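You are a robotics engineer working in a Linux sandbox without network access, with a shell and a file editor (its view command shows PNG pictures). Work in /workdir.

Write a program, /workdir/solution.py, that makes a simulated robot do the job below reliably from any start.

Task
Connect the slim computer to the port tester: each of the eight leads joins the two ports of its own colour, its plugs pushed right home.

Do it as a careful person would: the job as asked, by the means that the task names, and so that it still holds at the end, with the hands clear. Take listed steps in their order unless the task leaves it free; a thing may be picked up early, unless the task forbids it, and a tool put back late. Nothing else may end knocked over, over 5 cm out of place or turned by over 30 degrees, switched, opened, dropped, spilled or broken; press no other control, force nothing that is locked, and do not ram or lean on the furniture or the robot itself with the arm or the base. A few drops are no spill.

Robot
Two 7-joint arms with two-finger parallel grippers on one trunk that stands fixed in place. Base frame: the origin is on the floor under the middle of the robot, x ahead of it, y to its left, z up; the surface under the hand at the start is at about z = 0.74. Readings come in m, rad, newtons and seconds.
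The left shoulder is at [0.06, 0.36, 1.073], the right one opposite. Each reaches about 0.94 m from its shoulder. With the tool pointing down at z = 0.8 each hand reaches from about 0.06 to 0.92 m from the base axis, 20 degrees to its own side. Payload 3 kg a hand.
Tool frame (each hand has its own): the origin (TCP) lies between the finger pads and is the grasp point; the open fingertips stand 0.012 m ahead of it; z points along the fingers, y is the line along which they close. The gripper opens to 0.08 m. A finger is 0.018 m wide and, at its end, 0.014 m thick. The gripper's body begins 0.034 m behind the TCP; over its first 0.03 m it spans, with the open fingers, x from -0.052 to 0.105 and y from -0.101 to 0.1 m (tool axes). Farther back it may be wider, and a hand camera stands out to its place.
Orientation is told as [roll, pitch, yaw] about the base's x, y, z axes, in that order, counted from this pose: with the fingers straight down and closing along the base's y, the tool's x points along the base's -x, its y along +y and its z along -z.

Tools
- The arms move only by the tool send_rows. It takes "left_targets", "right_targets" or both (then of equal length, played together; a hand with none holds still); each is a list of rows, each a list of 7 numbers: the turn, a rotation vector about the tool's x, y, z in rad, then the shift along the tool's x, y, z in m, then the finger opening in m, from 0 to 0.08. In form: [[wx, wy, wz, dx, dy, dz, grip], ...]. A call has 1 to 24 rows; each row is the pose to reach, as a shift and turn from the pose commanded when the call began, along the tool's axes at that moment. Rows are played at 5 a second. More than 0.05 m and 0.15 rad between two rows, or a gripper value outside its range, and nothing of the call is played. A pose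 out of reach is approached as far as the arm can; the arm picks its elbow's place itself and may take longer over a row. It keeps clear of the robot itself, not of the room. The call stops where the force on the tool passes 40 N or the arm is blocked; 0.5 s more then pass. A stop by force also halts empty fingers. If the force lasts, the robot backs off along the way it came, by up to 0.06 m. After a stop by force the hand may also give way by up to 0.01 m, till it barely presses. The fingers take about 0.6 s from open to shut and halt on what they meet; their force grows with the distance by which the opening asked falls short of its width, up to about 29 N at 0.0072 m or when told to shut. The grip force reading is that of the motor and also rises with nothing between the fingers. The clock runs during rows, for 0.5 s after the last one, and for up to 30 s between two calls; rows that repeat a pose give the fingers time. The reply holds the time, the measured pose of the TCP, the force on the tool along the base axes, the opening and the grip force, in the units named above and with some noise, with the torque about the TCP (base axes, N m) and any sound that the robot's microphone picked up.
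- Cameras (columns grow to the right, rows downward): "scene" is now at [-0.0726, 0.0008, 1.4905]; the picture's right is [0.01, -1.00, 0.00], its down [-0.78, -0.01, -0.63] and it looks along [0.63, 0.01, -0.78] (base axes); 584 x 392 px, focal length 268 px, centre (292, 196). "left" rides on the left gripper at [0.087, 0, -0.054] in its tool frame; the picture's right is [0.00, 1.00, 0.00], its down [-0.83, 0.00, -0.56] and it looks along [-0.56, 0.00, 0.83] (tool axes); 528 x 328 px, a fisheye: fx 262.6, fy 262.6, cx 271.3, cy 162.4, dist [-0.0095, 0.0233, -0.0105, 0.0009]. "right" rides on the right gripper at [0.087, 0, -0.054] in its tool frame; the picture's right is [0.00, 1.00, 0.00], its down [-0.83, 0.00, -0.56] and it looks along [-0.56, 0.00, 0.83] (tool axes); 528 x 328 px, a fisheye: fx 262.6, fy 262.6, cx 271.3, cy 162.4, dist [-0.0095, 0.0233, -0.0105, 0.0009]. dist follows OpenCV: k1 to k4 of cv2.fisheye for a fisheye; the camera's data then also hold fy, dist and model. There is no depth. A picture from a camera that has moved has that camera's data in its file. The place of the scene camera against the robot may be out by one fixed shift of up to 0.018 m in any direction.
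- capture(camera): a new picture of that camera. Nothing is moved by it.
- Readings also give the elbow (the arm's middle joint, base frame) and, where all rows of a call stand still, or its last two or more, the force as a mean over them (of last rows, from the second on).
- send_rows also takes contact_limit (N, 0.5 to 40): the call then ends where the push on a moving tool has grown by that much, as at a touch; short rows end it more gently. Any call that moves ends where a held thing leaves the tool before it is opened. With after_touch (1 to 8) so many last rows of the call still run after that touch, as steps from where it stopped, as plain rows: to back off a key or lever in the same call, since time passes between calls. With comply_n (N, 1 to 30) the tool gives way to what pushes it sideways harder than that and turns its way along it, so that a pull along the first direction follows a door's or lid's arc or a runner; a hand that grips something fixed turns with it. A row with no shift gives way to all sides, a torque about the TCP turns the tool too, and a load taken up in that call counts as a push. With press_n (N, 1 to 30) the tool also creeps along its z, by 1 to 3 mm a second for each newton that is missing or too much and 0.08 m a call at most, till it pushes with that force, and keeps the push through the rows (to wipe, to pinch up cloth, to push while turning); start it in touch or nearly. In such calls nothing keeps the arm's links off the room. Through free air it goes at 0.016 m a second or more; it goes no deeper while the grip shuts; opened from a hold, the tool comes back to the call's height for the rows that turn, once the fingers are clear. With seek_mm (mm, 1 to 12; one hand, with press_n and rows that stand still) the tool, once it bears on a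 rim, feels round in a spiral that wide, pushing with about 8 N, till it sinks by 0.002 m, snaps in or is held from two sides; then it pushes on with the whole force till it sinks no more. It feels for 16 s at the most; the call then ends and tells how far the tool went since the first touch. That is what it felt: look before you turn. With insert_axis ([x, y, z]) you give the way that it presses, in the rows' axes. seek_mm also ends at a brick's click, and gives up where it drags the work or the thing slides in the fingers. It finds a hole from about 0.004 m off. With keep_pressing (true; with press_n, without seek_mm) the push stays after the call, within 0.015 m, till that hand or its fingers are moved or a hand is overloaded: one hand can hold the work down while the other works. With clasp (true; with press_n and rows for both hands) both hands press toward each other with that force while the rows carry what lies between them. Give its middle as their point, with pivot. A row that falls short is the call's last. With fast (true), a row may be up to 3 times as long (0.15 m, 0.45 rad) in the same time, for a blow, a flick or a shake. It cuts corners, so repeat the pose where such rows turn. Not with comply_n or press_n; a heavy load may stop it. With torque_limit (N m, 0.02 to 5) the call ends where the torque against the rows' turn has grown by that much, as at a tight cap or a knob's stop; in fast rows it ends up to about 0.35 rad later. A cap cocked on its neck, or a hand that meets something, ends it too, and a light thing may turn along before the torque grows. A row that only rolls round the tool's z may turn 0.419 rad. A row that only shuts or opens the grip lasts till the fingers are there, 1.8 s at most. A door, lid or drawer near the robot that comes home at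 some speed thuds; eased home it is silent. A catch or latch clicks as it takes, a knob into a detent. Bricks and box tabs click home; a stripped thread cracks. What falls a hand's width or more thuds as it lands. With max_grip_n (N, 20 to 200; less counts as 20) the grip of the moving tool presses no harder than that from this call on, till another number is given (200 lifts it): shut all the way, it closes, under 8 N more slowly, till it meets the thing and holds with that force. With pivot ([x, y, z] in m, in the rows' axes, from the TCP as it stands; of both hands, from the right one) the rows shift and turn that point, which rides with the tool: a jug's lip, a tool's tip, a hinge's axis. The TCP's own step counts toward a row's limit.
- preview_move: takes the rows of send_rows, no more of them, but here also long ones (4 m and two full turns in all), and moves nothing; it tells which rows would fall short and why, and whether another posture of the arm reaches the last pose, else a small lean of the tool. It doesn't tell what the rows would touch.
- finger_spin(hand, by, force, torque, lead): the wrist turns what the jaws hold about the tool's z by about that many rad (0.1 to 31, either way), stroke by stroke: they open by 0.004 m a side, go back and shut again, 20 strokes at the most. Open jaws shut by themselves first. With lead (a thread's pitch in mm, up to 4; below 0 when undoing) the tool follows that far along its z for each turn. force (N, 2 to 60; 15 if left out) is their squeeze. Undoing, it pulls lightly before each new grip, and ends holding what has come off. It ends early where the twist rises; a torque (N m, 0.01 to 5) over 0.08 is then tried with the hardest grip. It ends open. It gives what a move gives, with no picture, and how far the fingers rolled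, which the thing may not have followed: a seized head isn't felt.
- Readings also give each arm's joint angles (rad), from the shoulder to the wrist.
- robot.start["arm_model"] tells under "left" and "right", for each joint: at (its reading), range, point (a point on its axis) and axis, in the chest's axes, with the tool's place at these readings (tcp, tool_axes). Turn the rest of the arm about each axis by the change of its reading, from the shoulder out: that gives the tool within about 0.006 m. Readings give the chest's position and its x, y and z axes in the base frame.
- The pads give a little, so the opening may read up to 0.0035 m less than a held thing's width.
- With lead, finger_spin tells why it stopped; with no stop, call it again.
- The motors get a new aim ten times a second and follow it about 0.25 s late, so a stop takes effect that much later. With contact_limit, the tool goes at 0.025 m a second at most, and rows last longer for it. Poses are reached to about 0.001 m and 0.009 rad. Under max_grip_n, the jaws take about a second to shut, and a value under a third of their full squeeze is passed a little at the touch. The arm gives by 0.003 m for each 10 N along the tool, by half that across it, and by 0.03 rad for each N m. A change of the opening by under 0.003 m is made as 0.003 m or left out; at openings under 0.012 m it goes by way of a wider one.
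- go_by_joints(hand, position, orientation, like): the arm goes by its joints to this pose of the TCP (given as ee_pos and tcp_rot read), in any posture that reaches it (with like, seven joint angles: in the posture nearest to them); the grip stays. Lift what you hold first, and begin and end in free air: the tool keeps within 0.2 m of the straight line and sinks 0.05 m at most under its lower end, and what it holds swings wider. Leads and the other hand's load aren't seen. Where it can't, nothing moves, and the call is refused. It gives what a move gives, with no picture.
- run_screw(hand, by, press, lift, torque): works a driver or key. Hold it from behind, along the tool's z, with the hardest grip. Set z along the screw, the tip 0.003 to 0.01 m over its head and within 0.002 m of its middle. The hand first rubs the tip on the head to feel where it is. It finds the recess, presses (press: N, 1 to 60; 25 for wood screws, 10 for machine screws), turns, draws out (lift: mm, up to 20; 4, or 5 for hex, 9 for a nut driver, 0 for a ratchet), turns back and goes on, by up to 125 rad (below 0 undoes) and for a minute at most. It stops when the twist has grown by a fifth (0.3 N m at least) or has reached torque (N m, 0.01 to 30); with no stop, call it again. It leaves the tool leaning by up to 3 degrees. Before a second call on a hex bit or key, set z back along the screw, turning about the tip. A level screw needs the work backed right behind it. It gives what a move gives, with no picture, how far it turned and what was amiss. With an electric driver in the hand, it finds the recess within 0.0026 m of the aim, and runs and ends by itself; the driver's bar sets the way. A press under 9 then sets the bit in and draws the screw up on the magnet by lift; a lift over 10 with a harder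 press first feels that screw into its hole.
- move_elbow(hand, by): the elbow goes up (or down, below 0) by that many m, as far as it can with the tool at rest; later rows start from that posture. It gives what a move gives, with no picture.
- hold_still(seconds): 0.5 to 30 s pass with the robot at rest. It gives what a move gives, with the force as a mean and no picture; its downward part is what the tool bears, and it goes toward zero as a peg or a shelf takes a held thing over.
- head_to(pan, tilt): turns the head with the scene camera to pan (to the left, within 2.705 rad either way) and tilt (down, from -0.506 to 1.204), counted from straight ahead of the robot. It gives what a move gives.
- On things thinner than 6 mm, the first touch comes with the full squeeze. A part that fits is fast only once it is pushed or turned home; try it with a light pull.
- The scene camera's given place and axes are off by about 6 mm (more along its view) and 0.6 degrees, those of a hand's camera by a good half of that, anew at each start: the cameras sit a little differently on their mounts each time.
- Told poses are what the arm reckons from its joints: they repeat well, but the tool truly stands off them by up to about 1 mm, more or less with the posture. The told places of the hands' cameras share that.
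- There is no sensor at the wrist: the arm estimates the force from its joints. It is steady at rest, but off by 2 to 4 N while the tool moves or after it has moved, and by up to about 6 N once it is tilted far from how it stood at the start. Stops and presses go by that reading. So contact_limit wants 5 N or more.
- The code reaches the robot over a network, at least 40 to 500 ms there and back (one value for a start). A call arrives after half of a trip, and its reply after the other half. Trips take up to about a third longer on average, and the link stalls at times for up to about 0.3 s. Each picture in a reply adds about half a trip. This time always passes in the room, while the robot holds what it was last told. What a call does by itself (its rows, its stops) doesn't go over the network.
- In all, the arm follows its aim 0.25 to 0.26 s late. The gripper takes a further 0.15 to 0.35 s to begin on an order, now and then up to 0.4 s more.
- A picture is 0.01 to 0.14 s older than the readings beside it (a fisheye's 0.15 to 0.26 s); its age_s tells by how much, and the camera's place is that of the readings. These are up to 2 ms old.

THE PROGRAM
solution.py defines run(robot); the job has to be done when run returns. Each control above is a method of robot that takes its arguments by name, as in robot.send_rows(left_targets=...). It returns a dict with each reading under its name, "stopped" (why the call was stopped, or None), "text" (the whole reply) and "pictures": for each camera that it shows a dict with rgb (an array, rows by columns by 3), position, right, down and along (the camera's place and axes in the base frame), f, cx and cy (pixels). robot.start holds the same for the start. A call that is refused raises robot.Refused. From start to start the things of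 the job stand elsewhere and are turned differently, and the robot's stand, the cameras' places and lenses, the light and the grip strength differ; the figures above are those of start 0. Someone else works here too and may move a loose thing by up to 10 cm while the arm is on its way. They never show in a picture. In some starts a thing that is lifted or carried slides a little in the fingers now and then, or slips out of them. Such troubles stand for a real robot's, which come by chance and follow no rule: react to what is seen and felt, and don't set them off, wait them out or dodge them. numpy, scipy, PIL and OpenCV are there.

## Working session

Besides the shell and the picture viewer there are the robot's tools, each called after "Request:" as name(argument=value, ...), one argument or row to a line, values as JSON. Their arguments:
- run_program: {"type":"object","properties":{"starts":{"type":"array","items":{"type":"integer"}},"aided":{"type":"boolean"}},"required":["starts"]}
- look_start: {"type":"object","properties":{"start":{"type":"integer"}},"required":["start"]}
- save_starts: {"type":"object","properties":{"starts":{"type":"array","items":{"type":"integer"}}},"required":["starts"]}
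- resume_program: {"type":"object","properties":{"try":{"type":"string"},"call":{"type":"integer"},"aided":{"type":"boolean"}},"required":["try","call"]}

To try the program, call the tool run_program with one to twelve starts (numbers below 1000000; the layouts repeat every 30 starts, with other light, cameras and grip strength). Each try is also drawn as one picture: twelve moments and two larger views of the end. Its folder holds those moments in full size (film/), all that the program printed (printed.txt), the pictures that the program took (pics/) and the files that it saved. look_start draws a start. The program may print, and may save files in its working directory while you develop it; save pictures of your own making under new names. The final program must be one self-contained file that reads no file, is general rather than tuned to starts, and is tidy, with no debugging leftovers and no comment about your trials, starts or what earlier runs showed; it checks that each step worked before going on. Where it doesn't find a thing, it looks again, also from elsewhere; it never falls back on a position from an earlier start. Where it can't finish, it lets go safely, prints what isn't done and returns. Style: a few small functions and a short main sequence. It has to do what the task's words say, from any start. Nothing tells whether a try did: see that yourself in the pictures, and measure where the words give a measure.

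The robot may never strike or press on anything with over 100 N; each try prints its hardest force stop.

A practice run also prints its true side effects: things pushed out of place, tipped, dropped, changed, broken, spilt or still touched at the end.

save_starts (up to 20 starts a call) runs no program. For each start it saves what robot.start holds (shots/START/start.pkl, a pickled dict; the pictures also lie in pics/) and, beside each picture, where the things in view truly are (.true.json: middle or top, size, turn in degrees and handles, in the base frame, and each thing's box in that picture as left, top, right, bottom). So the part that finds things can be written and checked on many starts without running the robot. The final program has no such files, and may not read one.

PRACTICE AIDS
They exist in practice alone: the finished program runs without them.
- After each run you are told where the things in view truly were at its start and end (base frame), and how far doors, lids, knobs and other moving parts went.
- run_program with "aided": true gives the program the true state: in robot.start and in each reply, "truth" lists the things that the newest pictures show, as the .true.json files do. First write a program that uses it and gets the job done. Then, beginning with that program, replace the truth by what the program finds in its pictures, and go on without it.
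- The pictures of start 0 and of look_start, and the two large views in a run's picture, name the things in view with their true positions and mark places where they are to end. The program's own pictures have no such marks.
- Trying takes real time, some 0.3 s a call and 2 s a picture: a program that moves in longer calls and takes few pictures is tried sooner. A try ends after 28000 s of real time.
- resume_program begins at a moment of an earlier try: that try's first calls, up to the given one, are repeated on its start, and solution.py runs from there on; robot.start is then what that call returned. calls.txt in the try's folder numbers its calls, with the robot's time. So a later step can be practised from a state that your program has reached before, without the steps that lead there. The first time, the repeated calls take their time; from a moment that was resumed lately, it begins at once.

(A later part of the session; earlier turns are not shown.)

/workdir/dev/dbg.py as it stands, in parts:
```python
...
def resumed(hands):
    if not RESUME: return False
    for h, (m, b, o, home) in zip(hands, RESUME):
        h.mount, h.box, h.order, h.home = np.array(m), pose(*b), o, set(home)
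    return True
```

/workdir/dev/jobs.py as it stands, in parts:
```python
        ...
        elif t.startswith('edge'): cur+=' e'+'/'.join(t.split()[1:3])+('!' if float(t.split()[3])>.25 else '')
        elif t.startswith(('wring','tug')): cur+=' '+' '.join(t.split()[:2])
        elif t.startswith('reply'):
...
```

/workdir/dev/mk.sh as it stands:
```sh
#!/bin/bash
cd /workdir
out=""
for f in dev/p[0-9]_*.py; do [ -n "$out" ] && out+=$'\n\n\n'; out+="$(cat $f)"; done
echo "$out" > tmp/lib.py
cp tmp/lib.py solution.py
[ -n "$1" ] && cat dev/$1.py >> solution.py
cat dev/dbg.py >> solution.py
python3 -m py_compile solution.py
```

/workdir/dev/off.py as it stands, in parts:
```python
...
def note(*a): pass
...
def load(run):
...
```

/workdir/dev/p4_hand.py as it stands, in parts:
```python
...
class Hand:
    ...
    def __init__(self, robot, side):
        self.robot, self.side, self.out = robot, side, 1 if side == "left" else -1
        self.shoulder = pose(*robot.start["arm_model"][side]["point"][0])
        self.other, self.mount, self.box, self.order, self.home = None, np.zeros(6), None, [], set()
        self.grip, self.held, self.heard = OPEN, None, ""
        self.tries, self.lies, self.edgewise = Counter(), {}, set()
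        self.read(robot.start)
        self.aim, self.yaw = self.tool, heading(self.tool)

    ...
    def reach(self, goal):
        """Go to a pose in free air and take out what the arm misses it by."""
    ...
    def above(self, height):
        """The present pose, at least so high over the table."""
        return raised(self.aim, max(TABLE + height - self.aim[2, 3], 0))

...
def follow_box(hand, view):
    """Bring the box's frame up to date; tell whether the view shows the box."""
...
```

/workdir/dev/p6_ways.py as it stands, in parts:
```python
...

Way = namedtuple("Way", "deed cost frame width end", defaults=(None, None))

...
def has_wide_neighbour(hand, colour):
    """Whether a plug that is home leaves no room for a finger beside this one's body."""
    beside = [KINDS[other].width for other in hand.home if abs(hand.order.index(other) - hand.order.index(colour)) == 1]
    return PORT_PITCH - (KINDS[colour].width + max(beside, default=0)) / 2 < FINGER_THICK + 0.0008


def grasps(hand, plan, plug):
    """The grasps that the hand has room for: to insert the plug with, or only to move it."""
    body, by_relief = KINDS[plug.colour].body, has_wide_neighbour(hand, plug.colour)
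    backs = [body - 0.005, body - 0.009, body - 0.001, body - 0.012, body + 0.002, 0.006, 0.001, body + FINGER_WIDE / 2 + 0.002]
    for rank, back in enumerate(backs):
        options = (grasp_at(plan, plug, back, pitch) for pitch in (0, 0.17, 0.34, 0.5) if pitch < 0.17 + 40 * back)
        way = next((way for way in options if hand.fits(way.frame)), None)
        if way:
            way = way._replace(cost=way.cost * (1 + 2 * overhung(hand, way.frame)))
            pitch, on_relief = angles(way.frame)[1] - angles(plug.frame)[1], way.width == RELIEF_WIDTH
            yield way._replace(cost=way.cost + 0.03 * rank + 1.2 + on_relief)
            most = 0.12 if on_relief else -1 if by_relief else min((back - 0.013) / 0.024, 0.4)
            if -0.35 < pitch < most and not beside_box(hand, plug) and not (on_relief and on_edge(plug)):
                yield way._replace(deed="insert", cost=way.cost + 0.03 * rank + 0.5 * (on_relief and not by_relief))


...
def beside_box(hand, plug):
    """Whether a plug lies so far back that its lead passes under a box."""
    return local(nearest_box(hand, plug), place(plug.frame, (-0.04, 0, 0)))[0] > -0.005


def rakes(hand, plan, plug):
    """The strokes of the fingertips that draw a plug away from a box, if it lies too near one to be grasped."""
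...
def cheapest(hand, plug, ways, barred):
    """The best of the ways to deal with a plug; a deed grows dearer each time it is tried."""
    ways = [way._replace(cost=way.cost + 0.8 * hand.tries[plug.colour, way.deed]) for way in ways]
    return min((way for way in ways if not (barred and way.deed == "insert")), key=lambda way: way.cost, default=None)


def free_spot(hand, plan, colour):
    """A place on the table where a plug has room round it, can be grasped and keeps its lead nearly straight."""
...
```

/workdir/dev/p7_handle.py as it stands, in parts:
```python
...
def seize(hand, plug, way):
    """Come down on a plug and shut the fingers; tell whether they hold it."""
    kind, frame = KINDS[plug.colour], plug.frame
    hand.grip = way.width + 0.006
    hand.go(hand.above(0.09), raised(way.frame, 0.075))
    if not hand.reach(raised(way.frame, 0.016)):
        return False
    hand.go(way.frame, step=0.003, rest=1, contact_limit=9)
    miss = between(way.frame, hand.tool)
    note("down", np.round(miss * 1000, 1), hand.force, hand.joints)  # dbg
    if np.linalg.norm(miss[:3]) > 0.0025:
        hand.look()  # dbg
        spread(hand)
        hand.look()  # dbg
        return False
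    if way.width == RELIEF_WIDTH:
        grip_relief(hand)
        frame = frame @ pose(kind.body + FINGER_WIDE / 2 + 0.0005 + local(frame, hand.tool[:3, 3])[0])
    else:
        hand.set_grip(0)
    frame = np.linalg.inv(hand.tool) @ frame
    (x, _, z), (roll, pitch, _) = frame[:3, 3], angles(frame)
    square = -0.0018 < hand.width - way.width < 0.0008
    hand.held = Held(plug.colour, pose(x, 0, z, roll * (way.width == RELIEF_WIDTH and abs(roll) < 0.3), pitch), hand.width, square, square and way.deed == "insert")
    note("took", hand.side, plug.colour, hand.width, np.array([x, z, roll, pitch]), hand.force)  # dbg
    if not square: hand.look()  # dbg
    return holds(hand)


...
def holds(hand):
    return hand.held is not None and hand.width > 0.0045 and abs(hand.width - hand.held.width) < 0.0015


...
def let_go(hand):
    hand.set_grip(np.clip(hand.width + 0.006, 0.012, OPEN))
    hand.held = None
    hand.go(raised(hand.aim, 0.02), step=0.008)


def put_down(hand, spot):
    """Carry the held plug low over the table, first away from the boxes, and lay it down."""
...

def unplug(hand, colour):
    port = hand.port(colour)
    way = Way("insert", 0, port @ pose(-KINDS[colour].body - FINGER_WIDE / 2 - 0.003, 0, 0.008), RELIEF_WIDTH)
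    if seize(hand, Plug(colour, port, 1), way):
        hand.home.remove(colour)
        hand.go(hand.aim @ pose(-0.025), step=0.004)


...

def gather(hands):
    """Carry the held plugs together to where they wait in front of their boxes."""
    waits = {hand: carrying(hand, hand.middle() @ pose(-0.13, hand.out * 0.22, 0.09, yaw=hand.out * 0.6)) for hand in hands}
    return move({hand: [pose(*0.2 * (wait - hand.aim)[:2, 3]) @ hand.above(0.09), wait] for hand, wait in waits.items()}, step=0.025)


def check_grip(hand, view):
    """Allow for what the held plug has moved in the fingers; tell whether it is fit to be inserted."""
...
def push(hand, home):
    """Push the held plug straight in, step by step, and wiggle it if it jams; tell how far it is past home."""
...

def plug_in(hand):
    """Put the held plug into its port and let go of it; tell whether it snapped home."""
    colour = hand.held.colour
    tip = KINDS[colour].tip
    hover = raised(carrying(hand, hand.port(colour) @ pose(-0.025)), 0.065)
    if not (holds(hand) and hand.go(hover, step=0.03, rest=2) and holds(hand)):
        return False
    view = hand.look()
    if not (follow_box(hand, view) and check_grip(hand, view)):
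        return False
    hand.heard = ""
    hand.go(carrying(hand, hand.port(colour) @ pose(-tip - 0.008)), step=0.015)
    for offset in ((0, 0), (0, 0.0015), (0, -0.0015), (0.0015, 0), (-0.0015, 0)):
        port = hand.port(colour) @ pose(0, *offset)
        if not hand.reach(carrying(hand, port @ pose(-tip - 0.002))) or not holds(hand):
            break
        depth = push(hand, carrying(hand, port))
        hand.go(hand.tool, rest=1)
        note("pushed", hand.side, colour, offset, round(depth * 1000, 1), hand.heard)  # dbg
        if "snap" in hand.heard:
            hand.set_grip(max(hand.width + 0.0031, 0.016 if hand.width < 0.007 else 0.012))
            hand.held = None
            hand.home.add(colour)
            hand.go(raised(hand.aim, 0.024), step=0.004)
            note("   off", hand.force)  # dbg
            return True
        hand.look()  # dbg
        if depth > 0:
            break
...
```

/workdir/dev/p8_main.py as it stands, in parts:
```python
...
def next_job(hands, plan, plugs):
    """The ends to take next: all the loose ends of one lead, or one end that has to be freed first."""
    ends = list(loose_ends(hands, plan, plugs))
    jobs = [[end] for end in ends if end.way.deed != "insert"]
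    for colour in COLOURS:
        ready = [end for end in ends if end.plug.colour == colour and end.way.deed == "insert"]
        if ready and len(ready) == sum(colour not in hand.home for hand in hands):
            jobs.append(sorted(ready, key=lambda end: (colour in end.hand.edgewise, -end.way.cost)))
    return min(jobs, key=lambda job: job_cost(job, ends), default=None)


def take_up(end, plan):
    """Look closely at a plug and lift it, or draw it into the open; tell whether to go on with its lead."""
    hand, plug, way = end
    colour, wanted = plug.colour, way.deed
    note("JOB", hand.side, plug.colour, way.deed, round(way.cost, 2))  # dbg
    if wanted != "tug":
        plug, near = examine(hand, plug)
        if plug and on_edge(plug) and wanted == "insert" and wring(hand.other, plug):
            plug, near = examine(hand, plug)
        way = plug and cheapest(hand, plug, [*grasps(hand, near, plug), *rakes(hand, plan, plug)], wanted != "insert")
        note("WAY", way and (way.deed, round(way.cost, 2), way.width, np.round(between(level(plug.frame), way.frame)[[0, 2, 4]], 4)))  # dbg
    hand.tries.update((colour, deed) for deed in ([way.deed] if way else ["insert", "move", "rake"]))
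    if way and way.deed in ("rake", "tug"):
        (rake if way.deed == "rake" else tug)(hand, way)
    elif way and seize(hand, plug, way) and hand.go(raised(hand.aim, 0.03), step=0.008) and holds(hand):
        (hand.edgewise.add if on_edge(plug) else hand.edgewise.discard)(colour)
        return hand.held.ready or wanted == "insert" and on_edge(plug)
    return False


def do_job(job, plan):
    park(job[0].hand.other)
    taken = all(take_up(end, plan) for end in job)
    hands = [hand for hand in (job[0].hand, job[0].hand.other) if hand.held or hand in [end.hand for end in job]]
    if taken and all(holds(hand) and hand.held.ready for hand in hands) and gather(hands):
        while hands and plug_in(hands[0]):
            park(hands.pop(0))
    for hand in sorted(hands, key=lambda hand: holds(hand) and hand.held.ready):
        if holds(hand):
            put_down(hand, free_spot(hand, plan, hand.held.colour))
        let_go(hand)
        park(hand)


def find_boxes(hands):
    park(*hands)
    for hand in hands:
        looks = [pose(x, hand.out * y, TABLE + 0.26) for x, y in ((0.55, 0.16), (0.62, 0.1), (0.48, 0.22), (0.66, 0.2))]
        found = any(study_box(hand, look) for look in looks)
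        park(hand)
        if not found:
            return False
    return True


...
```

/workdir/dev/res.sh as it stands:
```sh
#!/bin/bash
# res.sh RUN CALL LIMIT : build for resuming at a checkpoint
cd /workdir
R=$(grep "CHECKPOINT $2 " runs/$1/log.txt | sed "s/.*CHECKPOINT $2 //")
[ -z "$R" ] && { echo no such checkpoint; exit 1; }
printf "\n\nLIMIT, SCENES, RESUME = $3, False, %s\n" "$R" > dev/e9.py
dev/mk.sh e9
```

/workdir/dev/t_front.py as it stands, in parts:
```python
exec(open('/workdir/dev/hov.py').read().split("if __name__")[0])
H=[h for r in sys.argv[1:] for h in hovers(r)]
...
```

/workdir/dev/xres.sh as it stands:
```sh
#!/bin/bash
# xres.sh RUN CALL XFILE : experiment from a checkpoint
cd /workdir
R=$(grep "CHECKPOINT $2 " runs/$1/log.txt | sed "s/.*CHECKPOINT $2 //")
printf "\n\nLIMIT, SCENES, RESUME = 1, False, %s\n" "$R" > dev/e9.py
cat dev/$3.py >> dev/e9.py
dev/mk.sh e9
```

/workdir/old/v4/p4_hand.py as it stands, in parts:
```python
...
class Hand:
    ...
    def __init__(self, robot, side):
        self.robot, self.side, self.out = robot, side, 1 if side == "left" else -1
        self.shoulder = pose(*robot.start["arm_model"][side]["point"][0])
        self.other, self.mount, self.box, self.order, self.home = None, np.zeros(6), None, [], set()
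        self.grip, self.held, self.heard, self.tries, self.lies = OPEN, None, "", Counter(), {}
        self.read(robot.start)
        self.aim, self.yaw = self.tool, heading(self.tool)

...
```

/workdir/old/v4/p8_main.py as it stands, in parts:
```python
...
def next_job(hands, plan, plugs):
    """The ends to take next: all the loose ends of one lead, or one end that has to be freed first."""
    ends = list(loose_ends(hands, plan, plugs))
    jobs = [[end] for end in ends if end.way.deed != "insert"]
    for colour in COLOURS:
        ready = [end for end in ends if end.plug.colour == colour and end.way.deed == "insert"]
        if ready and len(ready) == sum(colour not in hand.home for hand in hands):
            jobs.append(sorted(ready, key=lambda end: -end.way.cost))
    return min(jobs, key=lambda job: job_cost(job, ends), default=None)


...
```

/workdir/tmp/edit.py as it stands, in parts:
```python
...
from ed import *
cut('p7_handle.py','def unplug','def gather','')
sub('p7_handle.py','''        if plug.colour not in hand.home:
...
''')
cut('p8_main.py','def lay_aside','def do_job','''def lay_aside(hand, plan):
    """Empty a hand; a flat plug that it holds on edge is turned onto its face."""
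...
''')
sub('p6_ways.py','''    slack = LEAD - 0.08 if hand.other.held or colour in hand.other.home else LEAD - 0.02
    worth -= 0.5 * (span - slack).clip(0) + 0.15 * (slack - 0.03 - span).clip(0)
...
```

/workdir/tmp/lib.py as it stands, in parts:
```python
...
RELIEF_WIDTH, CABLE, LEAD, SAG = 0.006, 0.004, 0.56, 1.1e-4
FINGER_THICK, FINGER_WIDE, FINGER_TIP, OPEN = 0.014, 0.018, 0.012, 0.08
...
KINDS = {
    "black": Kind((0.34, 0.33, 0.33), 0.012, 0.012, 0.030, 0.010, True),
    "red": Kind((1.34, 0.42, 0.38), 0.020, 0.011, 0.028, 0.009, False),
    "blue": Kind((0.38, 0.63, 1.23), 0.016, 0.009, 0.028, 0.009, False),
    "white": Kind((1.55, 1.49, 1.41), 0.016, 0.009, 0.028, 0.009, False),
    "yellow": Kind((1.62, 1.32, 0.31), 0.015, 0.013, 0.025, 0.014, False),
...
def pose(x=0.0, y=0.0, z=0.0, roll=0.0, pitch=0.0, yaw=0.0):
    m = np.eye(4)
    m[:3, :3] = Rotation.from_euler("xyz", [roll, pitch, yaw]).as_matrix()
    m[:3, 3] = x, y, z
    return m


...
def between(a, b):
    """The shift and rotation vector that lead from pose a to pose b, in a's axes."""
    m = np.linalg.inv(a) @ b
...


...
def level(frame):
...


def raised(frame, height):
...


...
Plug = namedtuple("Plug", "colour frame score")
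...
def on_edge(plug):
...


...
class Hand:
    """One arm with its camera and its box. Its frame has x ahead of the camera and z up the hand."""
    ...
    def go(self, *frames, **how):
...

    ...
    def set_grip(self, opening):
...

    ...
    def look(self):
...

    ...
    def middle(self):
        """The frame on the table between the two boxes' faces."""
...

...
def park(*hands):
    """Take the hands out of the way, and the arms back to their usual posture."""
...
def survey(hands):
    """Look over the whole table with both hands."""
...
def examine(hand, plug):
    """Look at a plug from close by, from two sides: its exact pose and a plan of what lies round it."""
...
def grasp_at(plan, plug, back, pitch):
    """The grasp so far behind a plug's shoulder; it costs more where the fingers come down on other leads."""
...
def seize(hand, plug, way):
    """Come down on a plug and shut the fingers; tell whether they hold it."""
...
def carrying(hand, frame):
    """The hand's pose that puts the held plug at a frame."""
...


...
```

View /workdir/tmp/a.png

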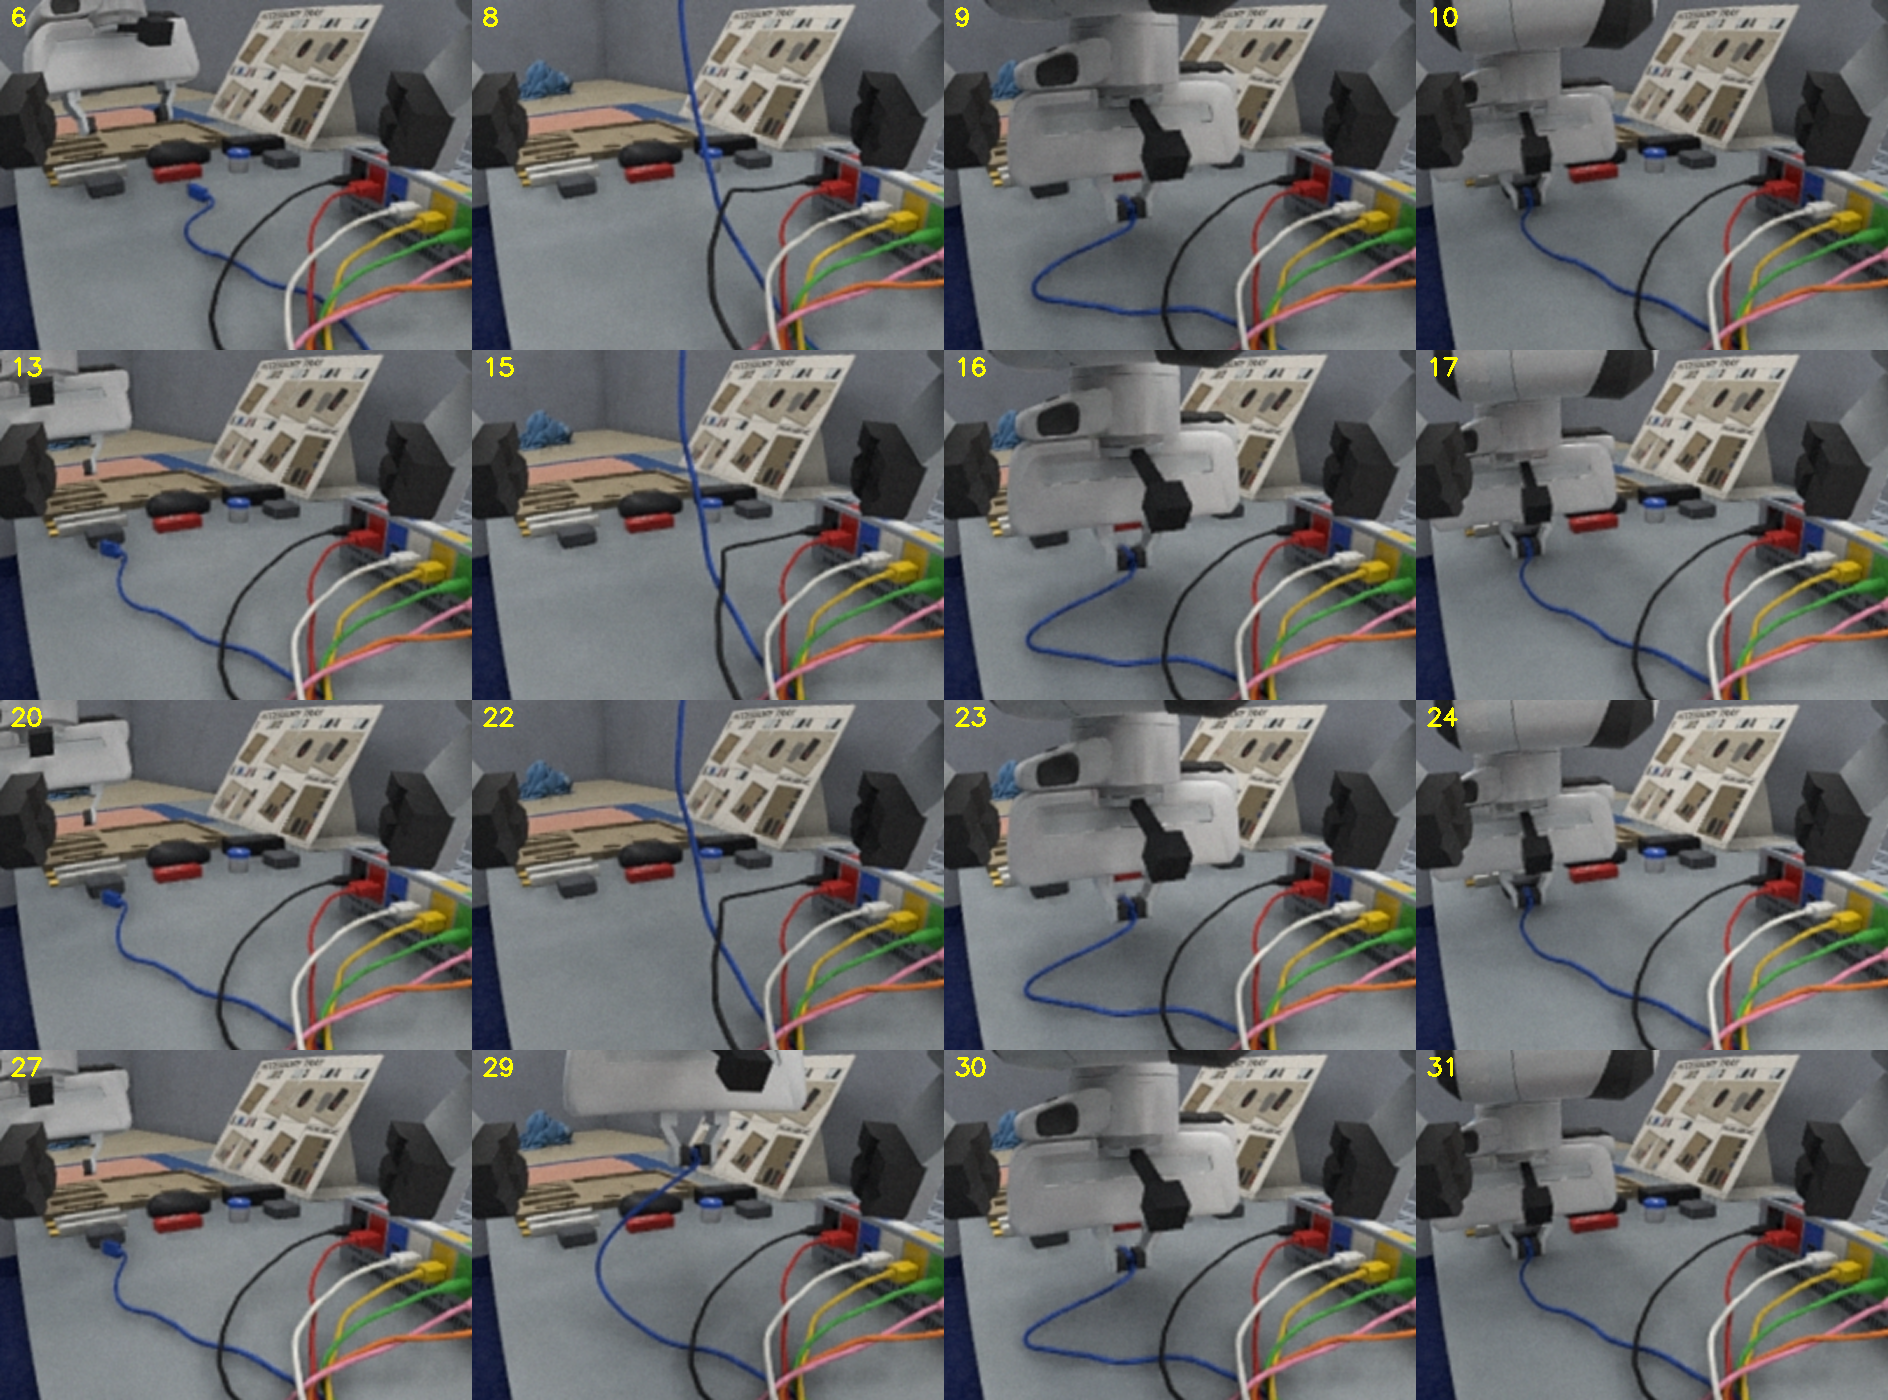

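```bash
cd /workdir; cat > dev/x2.py <<'E'


def run(robot):
    hands = left, right = Hand(robot, "left"), Hand(robot, "right")
    left.other, right.other = right, left
    resumed(hands)
    plan, plugs = survey(hands)
    plug = [p for p in plugs if p.colour == "blue"][0]
    M = left.middle()
    park(left)
    right.go(M @ pose(-0.27, 0.06, 0.16, pitch=-0.55, yaw=1.2), rest=2)
    for trial, (wait, pitch) in enumerate([(30, 0), (0, 0.7), (30, 0.7), (60, 0), (0, 0)]):
        plug, near = examine(left, plug)
        if not plug: break
        note("TRIAL", trial, "on edge" if on_edge(plug) else "flat")
        way = grasp_at(near, plug, 0.023, 0)
        if not seize(left, plug, way): break
        kind = KINDS["blue"]; z = (kind.height if left.held.square else kind.width) / 2 + 0.0005
        at = lambda x, y, h, yaw=1.57, pitch=0: carrying(left, M @ pose(x, y, h, yaw=yaw, pitch=pitch))
        left.go(raised(left.aim, 0.03), at(-0.15, 0.27, 0.17, pitch=pitch), step=0.025, rest=2); right.look()
        for _ in range(wait // 30): robot.hold_still(seconds=30)
        if wait: right.look()
        left.go(at(-0.2, 0.33, z + 0.02), step=0.025, rest=2)
        left.go(at(-0.22, 0.37, z + 0.003), step=0.02); left.go(at(-0.22, 0.37, z), rest=2)
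        plug = Plug("blue", M @ pose(-0.22, 0.37, 0.005, yaw=1.57), 1)
        left.set_grip(0.04); left.held = None; left.go(raised(left.aim, 0.03), step=0.01); left.grip = OPEN
    examine(left, plug)
E
dev/xres.sh 024_start90 740 x2
```

```text
(no output)
```

Request:
resume_program(
  try="024_start90",
  call=740,
)

```text
start 90: the program ran to its end; ended at 1643 s after 101 calls; force stops 0; side effects: none; picture: runs/027_start90/film.png
truly, at the start (base frame, m): black test lead middle [0.322, 0.001, 0.742]; black test plug middle [0.313, 0.305, 0.746], turned 2.0 degrees; black test plug middle [0.331, -0.302, 0.746], turned -178.0 degrees; red test lead middle [0.451, 0.037, 0.744]; red test plug middle [0.428, 0.338, 0.745], turned 5.0 degrees; red test plug middle [0.49, -0.262, 0.746], turned -165.0 degrees; blue test lead middle [0.522, 0.017, 0.742]; blue test plug middle [0.509, 0.319, 0.744], turned 3.0 degrees; blue test plug middle [0.536, -0.285, 0.744], turned -177.0 degrees; white test lead middle [0.349, 0.093, 0.742]; white test plug middle [0.346, 0.395, 0.744], turned 1.0 degrees; white test plug middle [0.352, -0.21, 0.744], turned -179.0 degrees; yellow test lead middle [0.463, -0.037, 0.743]; yellow test plug middle [0.453, 0.265, 0.746], turned 3.0 degrees; yellow test plug middle [0.471, -0.339, 0.746], turned -177.0 degrees; green test lead middle [0.572, 0.007, 0.742]
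truly, at the end (base frame, m): black test lead middle [0.468, 0.122, 0.759]; black test plug middle [0.607, 0.289, 0.782], turned -93.0 degrees; red test lead middle [0.479, 0.056, 0.757]; red test plug middle [0.606, 0.259, 0.782], turned -93.0 degrees; blue test lead middle [0.451, 0.143, 0.75]; blue test plug middle [0.422, 0.402, 0.749], turned 24.0 degrees; blue test plug middle [0.606, -0.017, 0.782], turned -96.0 degrees; white test lead middle [0.466, 0.028, 0.763]; white test plug middle [0.602, 0.2, 0.782], turned -93.0 degrees; yellow test lead middle [0.483, 0.018, 0.756]; yellow test plug middle [0.604, 0.169, 0.782], turned -93.0 degrees; green test lead middle [0.507, -0.018, 0.754]; green test plug middle [0.602, 0.139, 0.782], turned -94.0 degrees; pink test lead middle [0.453, 0.013, 0.755]; pink test plug middle [0.6, 0.109, 0.782], turned -93.0 degrees; orange test lead middle [0.49, -0.023, 0.756]
```

```bash
cd /workdir; grep -E "TRIAL|fit|took|reply" runs/027_start90/log.txt | cut -c1-170; python3 - <<'E'
import pickle,cv2,numpy as np,glob
P=pickle.load(open('runs/027_start90/pics.pkl','rb'))
ks=[k for k in P if P[k]['side']=='right' and int(k)>3]
ims=[]
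for k in ks[:8]:
    im=P[k]['rgb'][::-1,::-1][0:200,150:350]
    im=cv2.resize(im,(240,240),interpolation=cv2.INTER_CUBIC); cv2.putText(im,k,(10,25),0,.8,(255,255,0),2); ims.append(im[...,::-1])
while len(ims)%8: ims.append(ims[0]*0)
for f in sorted(glob.glob('runs/027_start90/e0*.jpg')):
    im=cv2.imread(f); ims.append(cv2.resize(im[:,:im.shape[1]//2],(240,240)))
while len(ims)%8: ims.append(ims[0]*0)
cv2.imwrite('tmp/a.png',np.vstack([np.hstack(ims[i:i+8]) for i in range(0,len(ims),8)]))
E
```

```text
[12 t=1372 p6] fit blue 0.87 [0.4862 0.4193 0.747 ] [1.5693 0.0131 1.8159] 0.2 [-1.  -0.6]
[12 t=1372 p6] TRIAL 0 on edge
[17 t=1384 p6] took left blue 0.0084 [ 0.023  -0.0056  1.5728 -0.002 ] [ 1.  -2.8 -2. ]
[31 t=1434 p11] fit blue 0.88 [0.4147 0.4152 0.7473] [1.5635 0.0104 1.9534] 0.0 [-0.7 -0.5]
[31 t=1434 p11] TRIAL 1 on edge
[35 t=1443 p11] took left blue 0.0084 [ 0.023  -0.0053  1.5708 -0.002 ] [ 1.5 -3.  -3. ]
[47 t=1462 p15] fit blue 0.88 [0.4172 0.4152 0.7471] [1.6093 0.0146 1.9072] 0.0 [-0.9 -0.5]
[47 t=1462 p15] TRIAL 2 on edge
[52 t=1473 p15] took left blue 0.0084 [ 0.023  -0.0055  1.5688 -0.    ] [ 2.2  0.3 -2.4]
[66 t=1524 p20] fit blue 0.86 [0.4181 0.4139 0.7474] [1.7047 0.0237 1.957 ] 0.3 [-0.6  0. ]
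[66 t=1524 p20] TRIAL 3 on edge
[70 t=1534 p20] took left blue 0.0084 [ 0.023  -0.0051  1.5738  0.    ] [ 2.7 -0.9 -3.6]
[85 t=1614 p25] fit blue 0.86 [0.4173 0.4136 0.7475] [1.7116 0.0254 1.942 ] 0.4 [-0.5  0.2]
[85 t=1614 p25] TRIAL 4 on edge
[89 t=1624 p25] took left blue 0.0084 [ 0.0235 -0.0054  1.5748 -0.002 ] [ 3.3 -1.9 -1.5]
[101 t=1642 p29] fit blue 0.86 [0.4164 0.4137 0.748 ] [1.7171 0.028  1.984 ] 0.4 [-0.   0.8]
```

View /workdir/tmp/a.png

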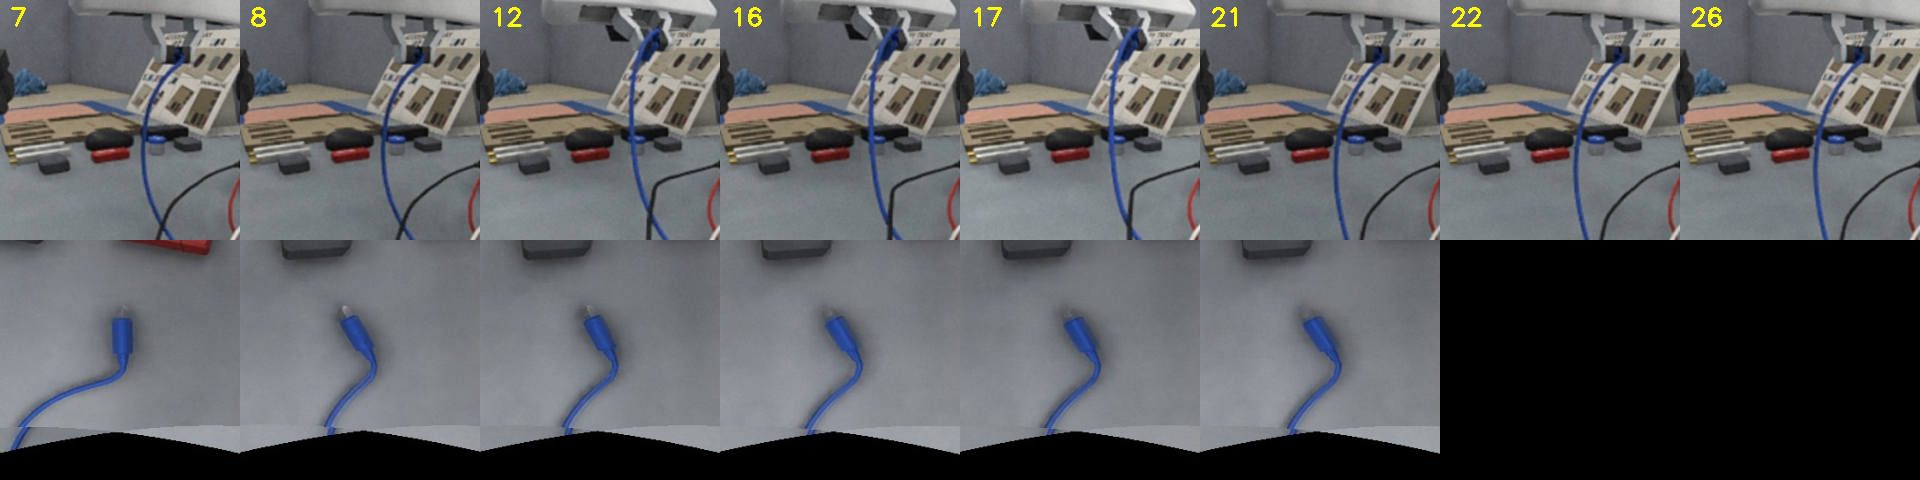

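```bash
cd /workdir; python3 - <<'E'
import sys; sys.path.insert(0,'/workdir/dev'); from ed import *
sub('p4_hand.py','''self.grip, self.held, self.heard = OPEN, None, ""
        self.tries, self.lies, self.edgewise = Counter(), {}, set()''','''self.grip, self.held, self.heard, self.tries, self.lies = OPEN, None, "", Counter(), {}''')
sub('p6_ways.py','Way = namedtuple("Way", "deed cost frame width end", defaults=(None, None))','Way = namedtuple("Way", "deed cost frame width end direct", defaults=(None, None, False))',
'''            if -0.35 < pitch < most and not beside_box(hand, plug) and not (on_relief and on_edge(plug)):
                yield way._replace(deed="insert", cost=way.cost + 0.03 * rank + 0.5 * (on_relief and not by_relief))''',
'''            direct = -0.35 < pitch < most and not on_edge(plug)
            if (direct or pitch < 0.1 and back > 0.022 and not on_relief) and not beside_box(hand, plug):
                extra = 0.5 * (on_relief and not by_relief) if direct else 0.9 - 30 * min(back - 0.022, 0.005)
                yield way._replace(deed="insert", cost=way.cost + 0.03 * rank + extra, direct=direct)''')
sub('p7_handle.py','''    kind, frame = KINDS[plug.colour], plug.frame
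    hand.grip = way.width + 0.006
''','''    hand.grip = way.width + 0.006
''','''        hand.look()  # dbg
        return False
    if way.width == RELIEF_WIDTH:''','''        hand.look()  # dbg
        return False
    return shut_on(hand, plug, way)


def shut_on(hand, plug, way):
    """Shut the fingers and note how the plug sits in them."""
    kind, frame = KINDS[plug.colour], plug.frame
    if way.width == RELIEF_WIDTH:''','square and way.deed == "insert")','square and way.direct)')
cut('p7_handle.py','def unplug(','def gather(','''def regrip(hand):
    """The other hand takes the held plug by its nose, which squares it, turns it flat if it is on edge and gives it back."""
    helper, colour = hand.other, hand.held.colour
    kind, meeting = KINDS[colour], hand.middle() @ pose(-0.17, hand.out * 0.12, 0.13, pitch=-0.75, yaw=-hand.out * np.pi / 2)
    overlap = min(-np.linalg.inv(hand.held.frame)[0, 3] - FINGER_WIDE / 2 - 0.006, 0.014)
    nose = pose(FINGER_TIP - overlap, pitch=np.pi / 2) @ pose(yaw=hand.out * np.pi / 2)
    helper.grip = 0.032
    if not (hand.go(hand.above(0.12), carrying(hand, meeting), step=0.025, rest=2) and holds(hand)):
        return False
    meeting = hand.tool @ hand.held.frame
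    if helper.go(meeting @ pose(0.07) @ nose, step=0.03) and helper.reach(meeting @ nose):
        helper.set_grip(0)
        note("regrip", helper.width, hand.width, np.round(between(meeting @ nose, helper.tool) * 1000, 1), helper.force, helper.joints, hand.joints)  # dbg
        helper.look()  # dbg
        if helper.width > kind.height - 0.003:
            hand.set_grip(0.032)
            hand.held = None
            helper.go(helper.aim, rest=2)
            turn = hand.out * np.pi / 2 * (not kind.round and helper.width > (kind.width + kind.height) / 2 - 0.0007)
            helper.go(*(helper.aim @ pose(yaw=yaw) for yaw in np.linspace(0, turn, 14)), rest=2)
            plug = Plug(colour, helper.tool @ np.linalg.inv(nose @ pose(yaw=turn)), 1)
            by_relief = has_wide_neighbour(hand, colour)
            back = kind.body + FINGER_WIDE / 2 + 0.002 if by_relief else max(kind.body - 0.005, overlap + FINGER_WIDE / 2 + 0.006)
            way = Way("insert", 0, plug.frame @ pose(-back, 0, FINGER_TIP - 0.005), RELIEF_WIDTH if by_relief else kind.width, direct=True)
            hand.reach(way.frame)
            note("regrip2", helper.width, turn, helper.joints)  # dbg
            hand.look()  # dbg
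            shut_on(hand, plug, way)
        helper.set_grip(0.032)
    helper.go(helper.aim @ pose(z=0.07), step=0.015)
    park(helper)
    return holds(hand) and hand.held.ready and gather([hand])


''')
cut('p8_main.py','def take_up(','def find_boxes(','''def take_up(end, plan):
    """Look closely at a plug and lift it, or draw it into the open; tell whether it is held to be inserted."""
    hand, plug, way = end
    note("JOB", hand.side, plug.colour, way.deed, round(way.cost, 2))  # dbg
    if way.deed != "tug":
        plug, near = examine(hand, plug)
        way = plug and cheapest(hand, plug, [*grasps(hand, near, plug), *rakes(hand, plan, plug)], way.deed != "insert")
        note("WAY", way and (way.deed, round(way.cost, 2), way.width, np.round(between(level(plug.frame), way.frame)[[0, 2, 4]], 4)))  # dbg
    hand.tries.update((end.plug.colour, deed) for deed in ([way.deed] if way else ["insert", "move", "rake"]))
    if way and way.deed in ("rake", "tug"):
        (rake if way.deed == "rake" else tug)(hand, way)
    elif way and seize(hand, plug, way):
        return hand.go(raised(hand.aim, 0.03), step=0.008) and holds(hand) and way.deed == "insert"
    return False


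def lay_aside(hand, plan):
    if holds(hand):
        put_down(hand, free_spot(hand, plan, hand.held.colour))
    let_go(hand)
    park(hand)


def do_job(job, plan):
    """Take the ends and plug them in; one that will not go in is gripped anew with the help of the other hand."""
    hands = [end.hand for end in job]
    park(hands[0].other)
    taken = all(take_up(end, plan) for end in job) and gather(hands)
    if taken:
        hands = [hand for hand in hands if not (holds(hand) and hand.held.ready and plug_in(hand))]
    for hand in hands:
        helped = taken and not hand.other.held
        if not (helped and any(holds(hand) and regrip(hand) and plug_in(hand) for _ in range(2))):
            lay_aside(hand, plan)


''')
sub('p8_main.py','key=lambda end: (colour in end.hand.edgewise, -end.way.cost)','key=lambda end: -end.way.cost')
cut('p7_handle.py','def plug_in(',None,'''def plug_in(hand):
    """Put the held plug into its port, let go of it and park; if it will not snap home, go back to wait."""
    colour = hand.held.colour
    tip = KINDS[colour].tip
    hover = raised(carrying(hand, hand.port(colour) @ pose(-0.025)), 0.065)
    if hand.go(hover, step=0.03, rest=2) and holds(hand):
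        view = hand.look()
        if follow_box(hand, view) and check_grip(hand, view):
            hand.go(carrying(hand, hand.port(colour) @ pose(-tip - 0.008)), step=0.015)
            if feel_way_in(hand):
                hand.set_grip(max(hand.width + 0.0031, 0.016 if hand.width < 0.007 else 0.012))
                hand.held = None
                hand.home.add(colour)
                hand.go(raised(hand.aim, 0.024), step=0.004)
                note("   off", hand.force)  # dbg
                park(hand)
                return True
            hand.go(carrying(hand, hand.port(colour) @ pose(-tip - 0.012)), step=0.005)
    gather([hand])
    return False
''')
sub('p7_handle.py','def plug_in(','''def feel_way_in(hand):
    """Try the port's middle and then round it; tell whether the plug snapped home."""
    colour, hand.heard = hand.held.colour, ""
    for offset in ((0, 0), (0, 0.0015), (0, -0.0015), (0.0015, 0), (-0.0015, 0)):
        port = hand.port(colour) @ pose(0, *offset)
        if not hand.reach(carrying(hand, port @ pose(-KINDS[colour].tip - 0.002))) or not holds(hand):
            break
        depth = push(hand, carrying(hand, port))
        hand.go(hand.tool, rest=1)
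        note("pushed", hand.side, colour, offset, round(depth * 1000, 1), hand.heard)  # dbg
        if "snap" in hand.heard or depth > 0:
            break
        hand.look()  # dbg
    return "snap" in hand.heard


def plug_in(''')
E
sed -i "s/elif t.startswith(('wring','tug'))/elif t.startswith(('regrip','tug'))/" dev/jobs.py; dev/res.sh 024_start90 740 1
```

```text
(no output)
```

Request:
resume_program(
  try="024_start90",
  call=740,
)

```text
start 90: the program ran to its end; ended at 1468 s after 57 calls; force stops 0; side effects: none; picture: runs/028_start90/film.png
truly, at the start (base frame, m): black test lead middle [0.322, 0.001, 0.742]; black test plug middle [0.313, 0.305, 0.746], turned 2.0 degrees; black test plug middle [0.331, -0.302, 0.746], turned -178.0 degrees; red test lead middle [0.451, 0.037, 0.744]; red test plug middle [0.428, 0.338, 0.745], turned 5.0 degrees; red test plug middle [0.49, -0.262, 0.746], turned -165.0 degrees; blue test lead middle [0.522, 0.017, 0.742]; blue test plug middle [0.509, 0.319, 0.744], turned 3.0 degrees; blue test plug middle [0.536, -0.285, 0.744], turned -177.0 degrees; white test lead middle [0.349, 0.093, 0.742]; white test plug middle [0.346, 0.395, 0.744], turned 1.0 degrees; white test plug middle [0.352, -0.21, 0.744], turned -179.0 degrees; yellow test lead middle [0.463, -0.037, 0.743]; yellow test plug middle [0.453, 0.265, 0.746], turned 3.0 degrees; yellow test plug middle [0.471, -0.339, 0.746], turned -177.0 degrees; green test lead middle [0.572, 0.007, 0.742]
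truly, at the end (base frame, m): black test lead middle [0.468, 0.116, 0.76]; black test plug middle [0.607, 0.289, 0.782], turned -93.0 degrees; black test plug middle [0.603, -0.047, 0.782], turned -96.0 degrees; red test lead middle [0.479, 0.056, 0.756]; red test plug middle [0.606, 0.259, 0.782], turned -93.0 degrees; red test plug middle [0.597, -0.107, 0.782], turned -95.0 degrees; blue test lead middle [0.49, 0.125, 0.767]; blue test plug middle [0.604, 0.229, 0.782], turned -93.0 degrees; blue test plug middle [0.606, -0.017, 0.782], turned -96.0 degrees; white test lead middle [0.466, 0.028, 0.763]; white test plug middle [0.602, 0.2, 0.782], turned -93.0 degrees; white test plug middle [0.591, -0.167, 0.782], turned -96.0 degrees; yellow test lead middle [0.483, 0.018, 0.756]; yellow test plug middle [0.604, 0.169, 0.782], turned -93.0 degrees; yellow test plug middle [0.603, -0.078, 0.782], turned -96.0 degrees; green test lead middle [0.507, -0.018, 0.754]
```

```bash
cd /workdir; python3 dev/jobs.py 028_start90; grep -E "regrip|reply" runs/028_start90/log.txt | cut -c1-330
```

```text
== 028_start90
7 p4 Lblu insert 0.21: fit0.88 roll1.6 insert(0.81 b27) w8.4 regrip 0.0151 regrip2 0.0151 r5.7 w5.7 e-0.4/-0.004 OK0.3 off [1. 0.1 -4.3]
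[25 t=1403 p7] regrip 0.0151 0.0084 [ 0.3  0.2  0.5  0.2 -8.1 -5.2] [ 0.6 -1.5 -3.5] [-1.271 -0.885  2.059  2.066  2.098  0.972 -0.401] [-2.026 -0.236  2.253  2.564  1.379  0.937 -2.566]
[31 t=1417 p8] regrip2 0.0151 1.5707963267948966 [-1.141 -1.141  1.878  2.091  2.224  1.187 -1.847]
[51 t=1456 p10]    reply: heard: snap
```

```bash
cd /workdir; ls; ls dev; cat dev/e7.py; cat dev/mk.sh; wc -l dev/p[0-9]_*.py
```

```text
__pycache__
dev
old
pics
runs
shots
solution.py
start0
tmp
arm.py
base.py
dbg.py
e1.py
e2.py
e3.py
e4.py
e5.py
e6.py
e7.py
e8.py
e9.py
ecommon.py
ed.py
exp.py
hov.py
jobs.py
lg.sh
mk.sh
motion.py
off.py
p1_core.py
p2_box.py
p3_plug.py
p4_hand.py
p5_look.py
p6_ways.py
p7_handle.py
p8_main.py
plans.py
res.sh
sheet.py
t_box.py
t_cal.py
t_edge.py
t_fit.py
t_front.py
t_held.py
t_home.py
t_hue.py
t_lay.py
t_plan.py
t_plugs.py
t_spot.py
t_study.py
t_top.py
v0.py
x1.py
x2.py
xres.sh
zoom.py


LIMIT, SCENES, RESUME = 16, False, None
#!/bin/bash
cd /workdir
out=""
for f in dev/p[0-9]_*.py; do [ -n "$out" ] && out+=$'\n\n\n'; out+="$(cat $f)"; done
echo "$out" > tmp/lib.py
cp tmp/lib.py solution.py
[ -n "$1" ] && cat dev/$1.py >> solution.py
cat dev/dbg.py >> solution.py
python3 -m py_compile solution.py
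  178 dev/p1_core.py
  115 dev/p2_box.py
  196 dev/p3_plug.py
  174 dev/p4_hand.py
   72 dev/p5_look.py
  114 dev/p6_ways.py
  214 dev/p7_handle.py
  120 dev/p8_main.py
 1183 total
```

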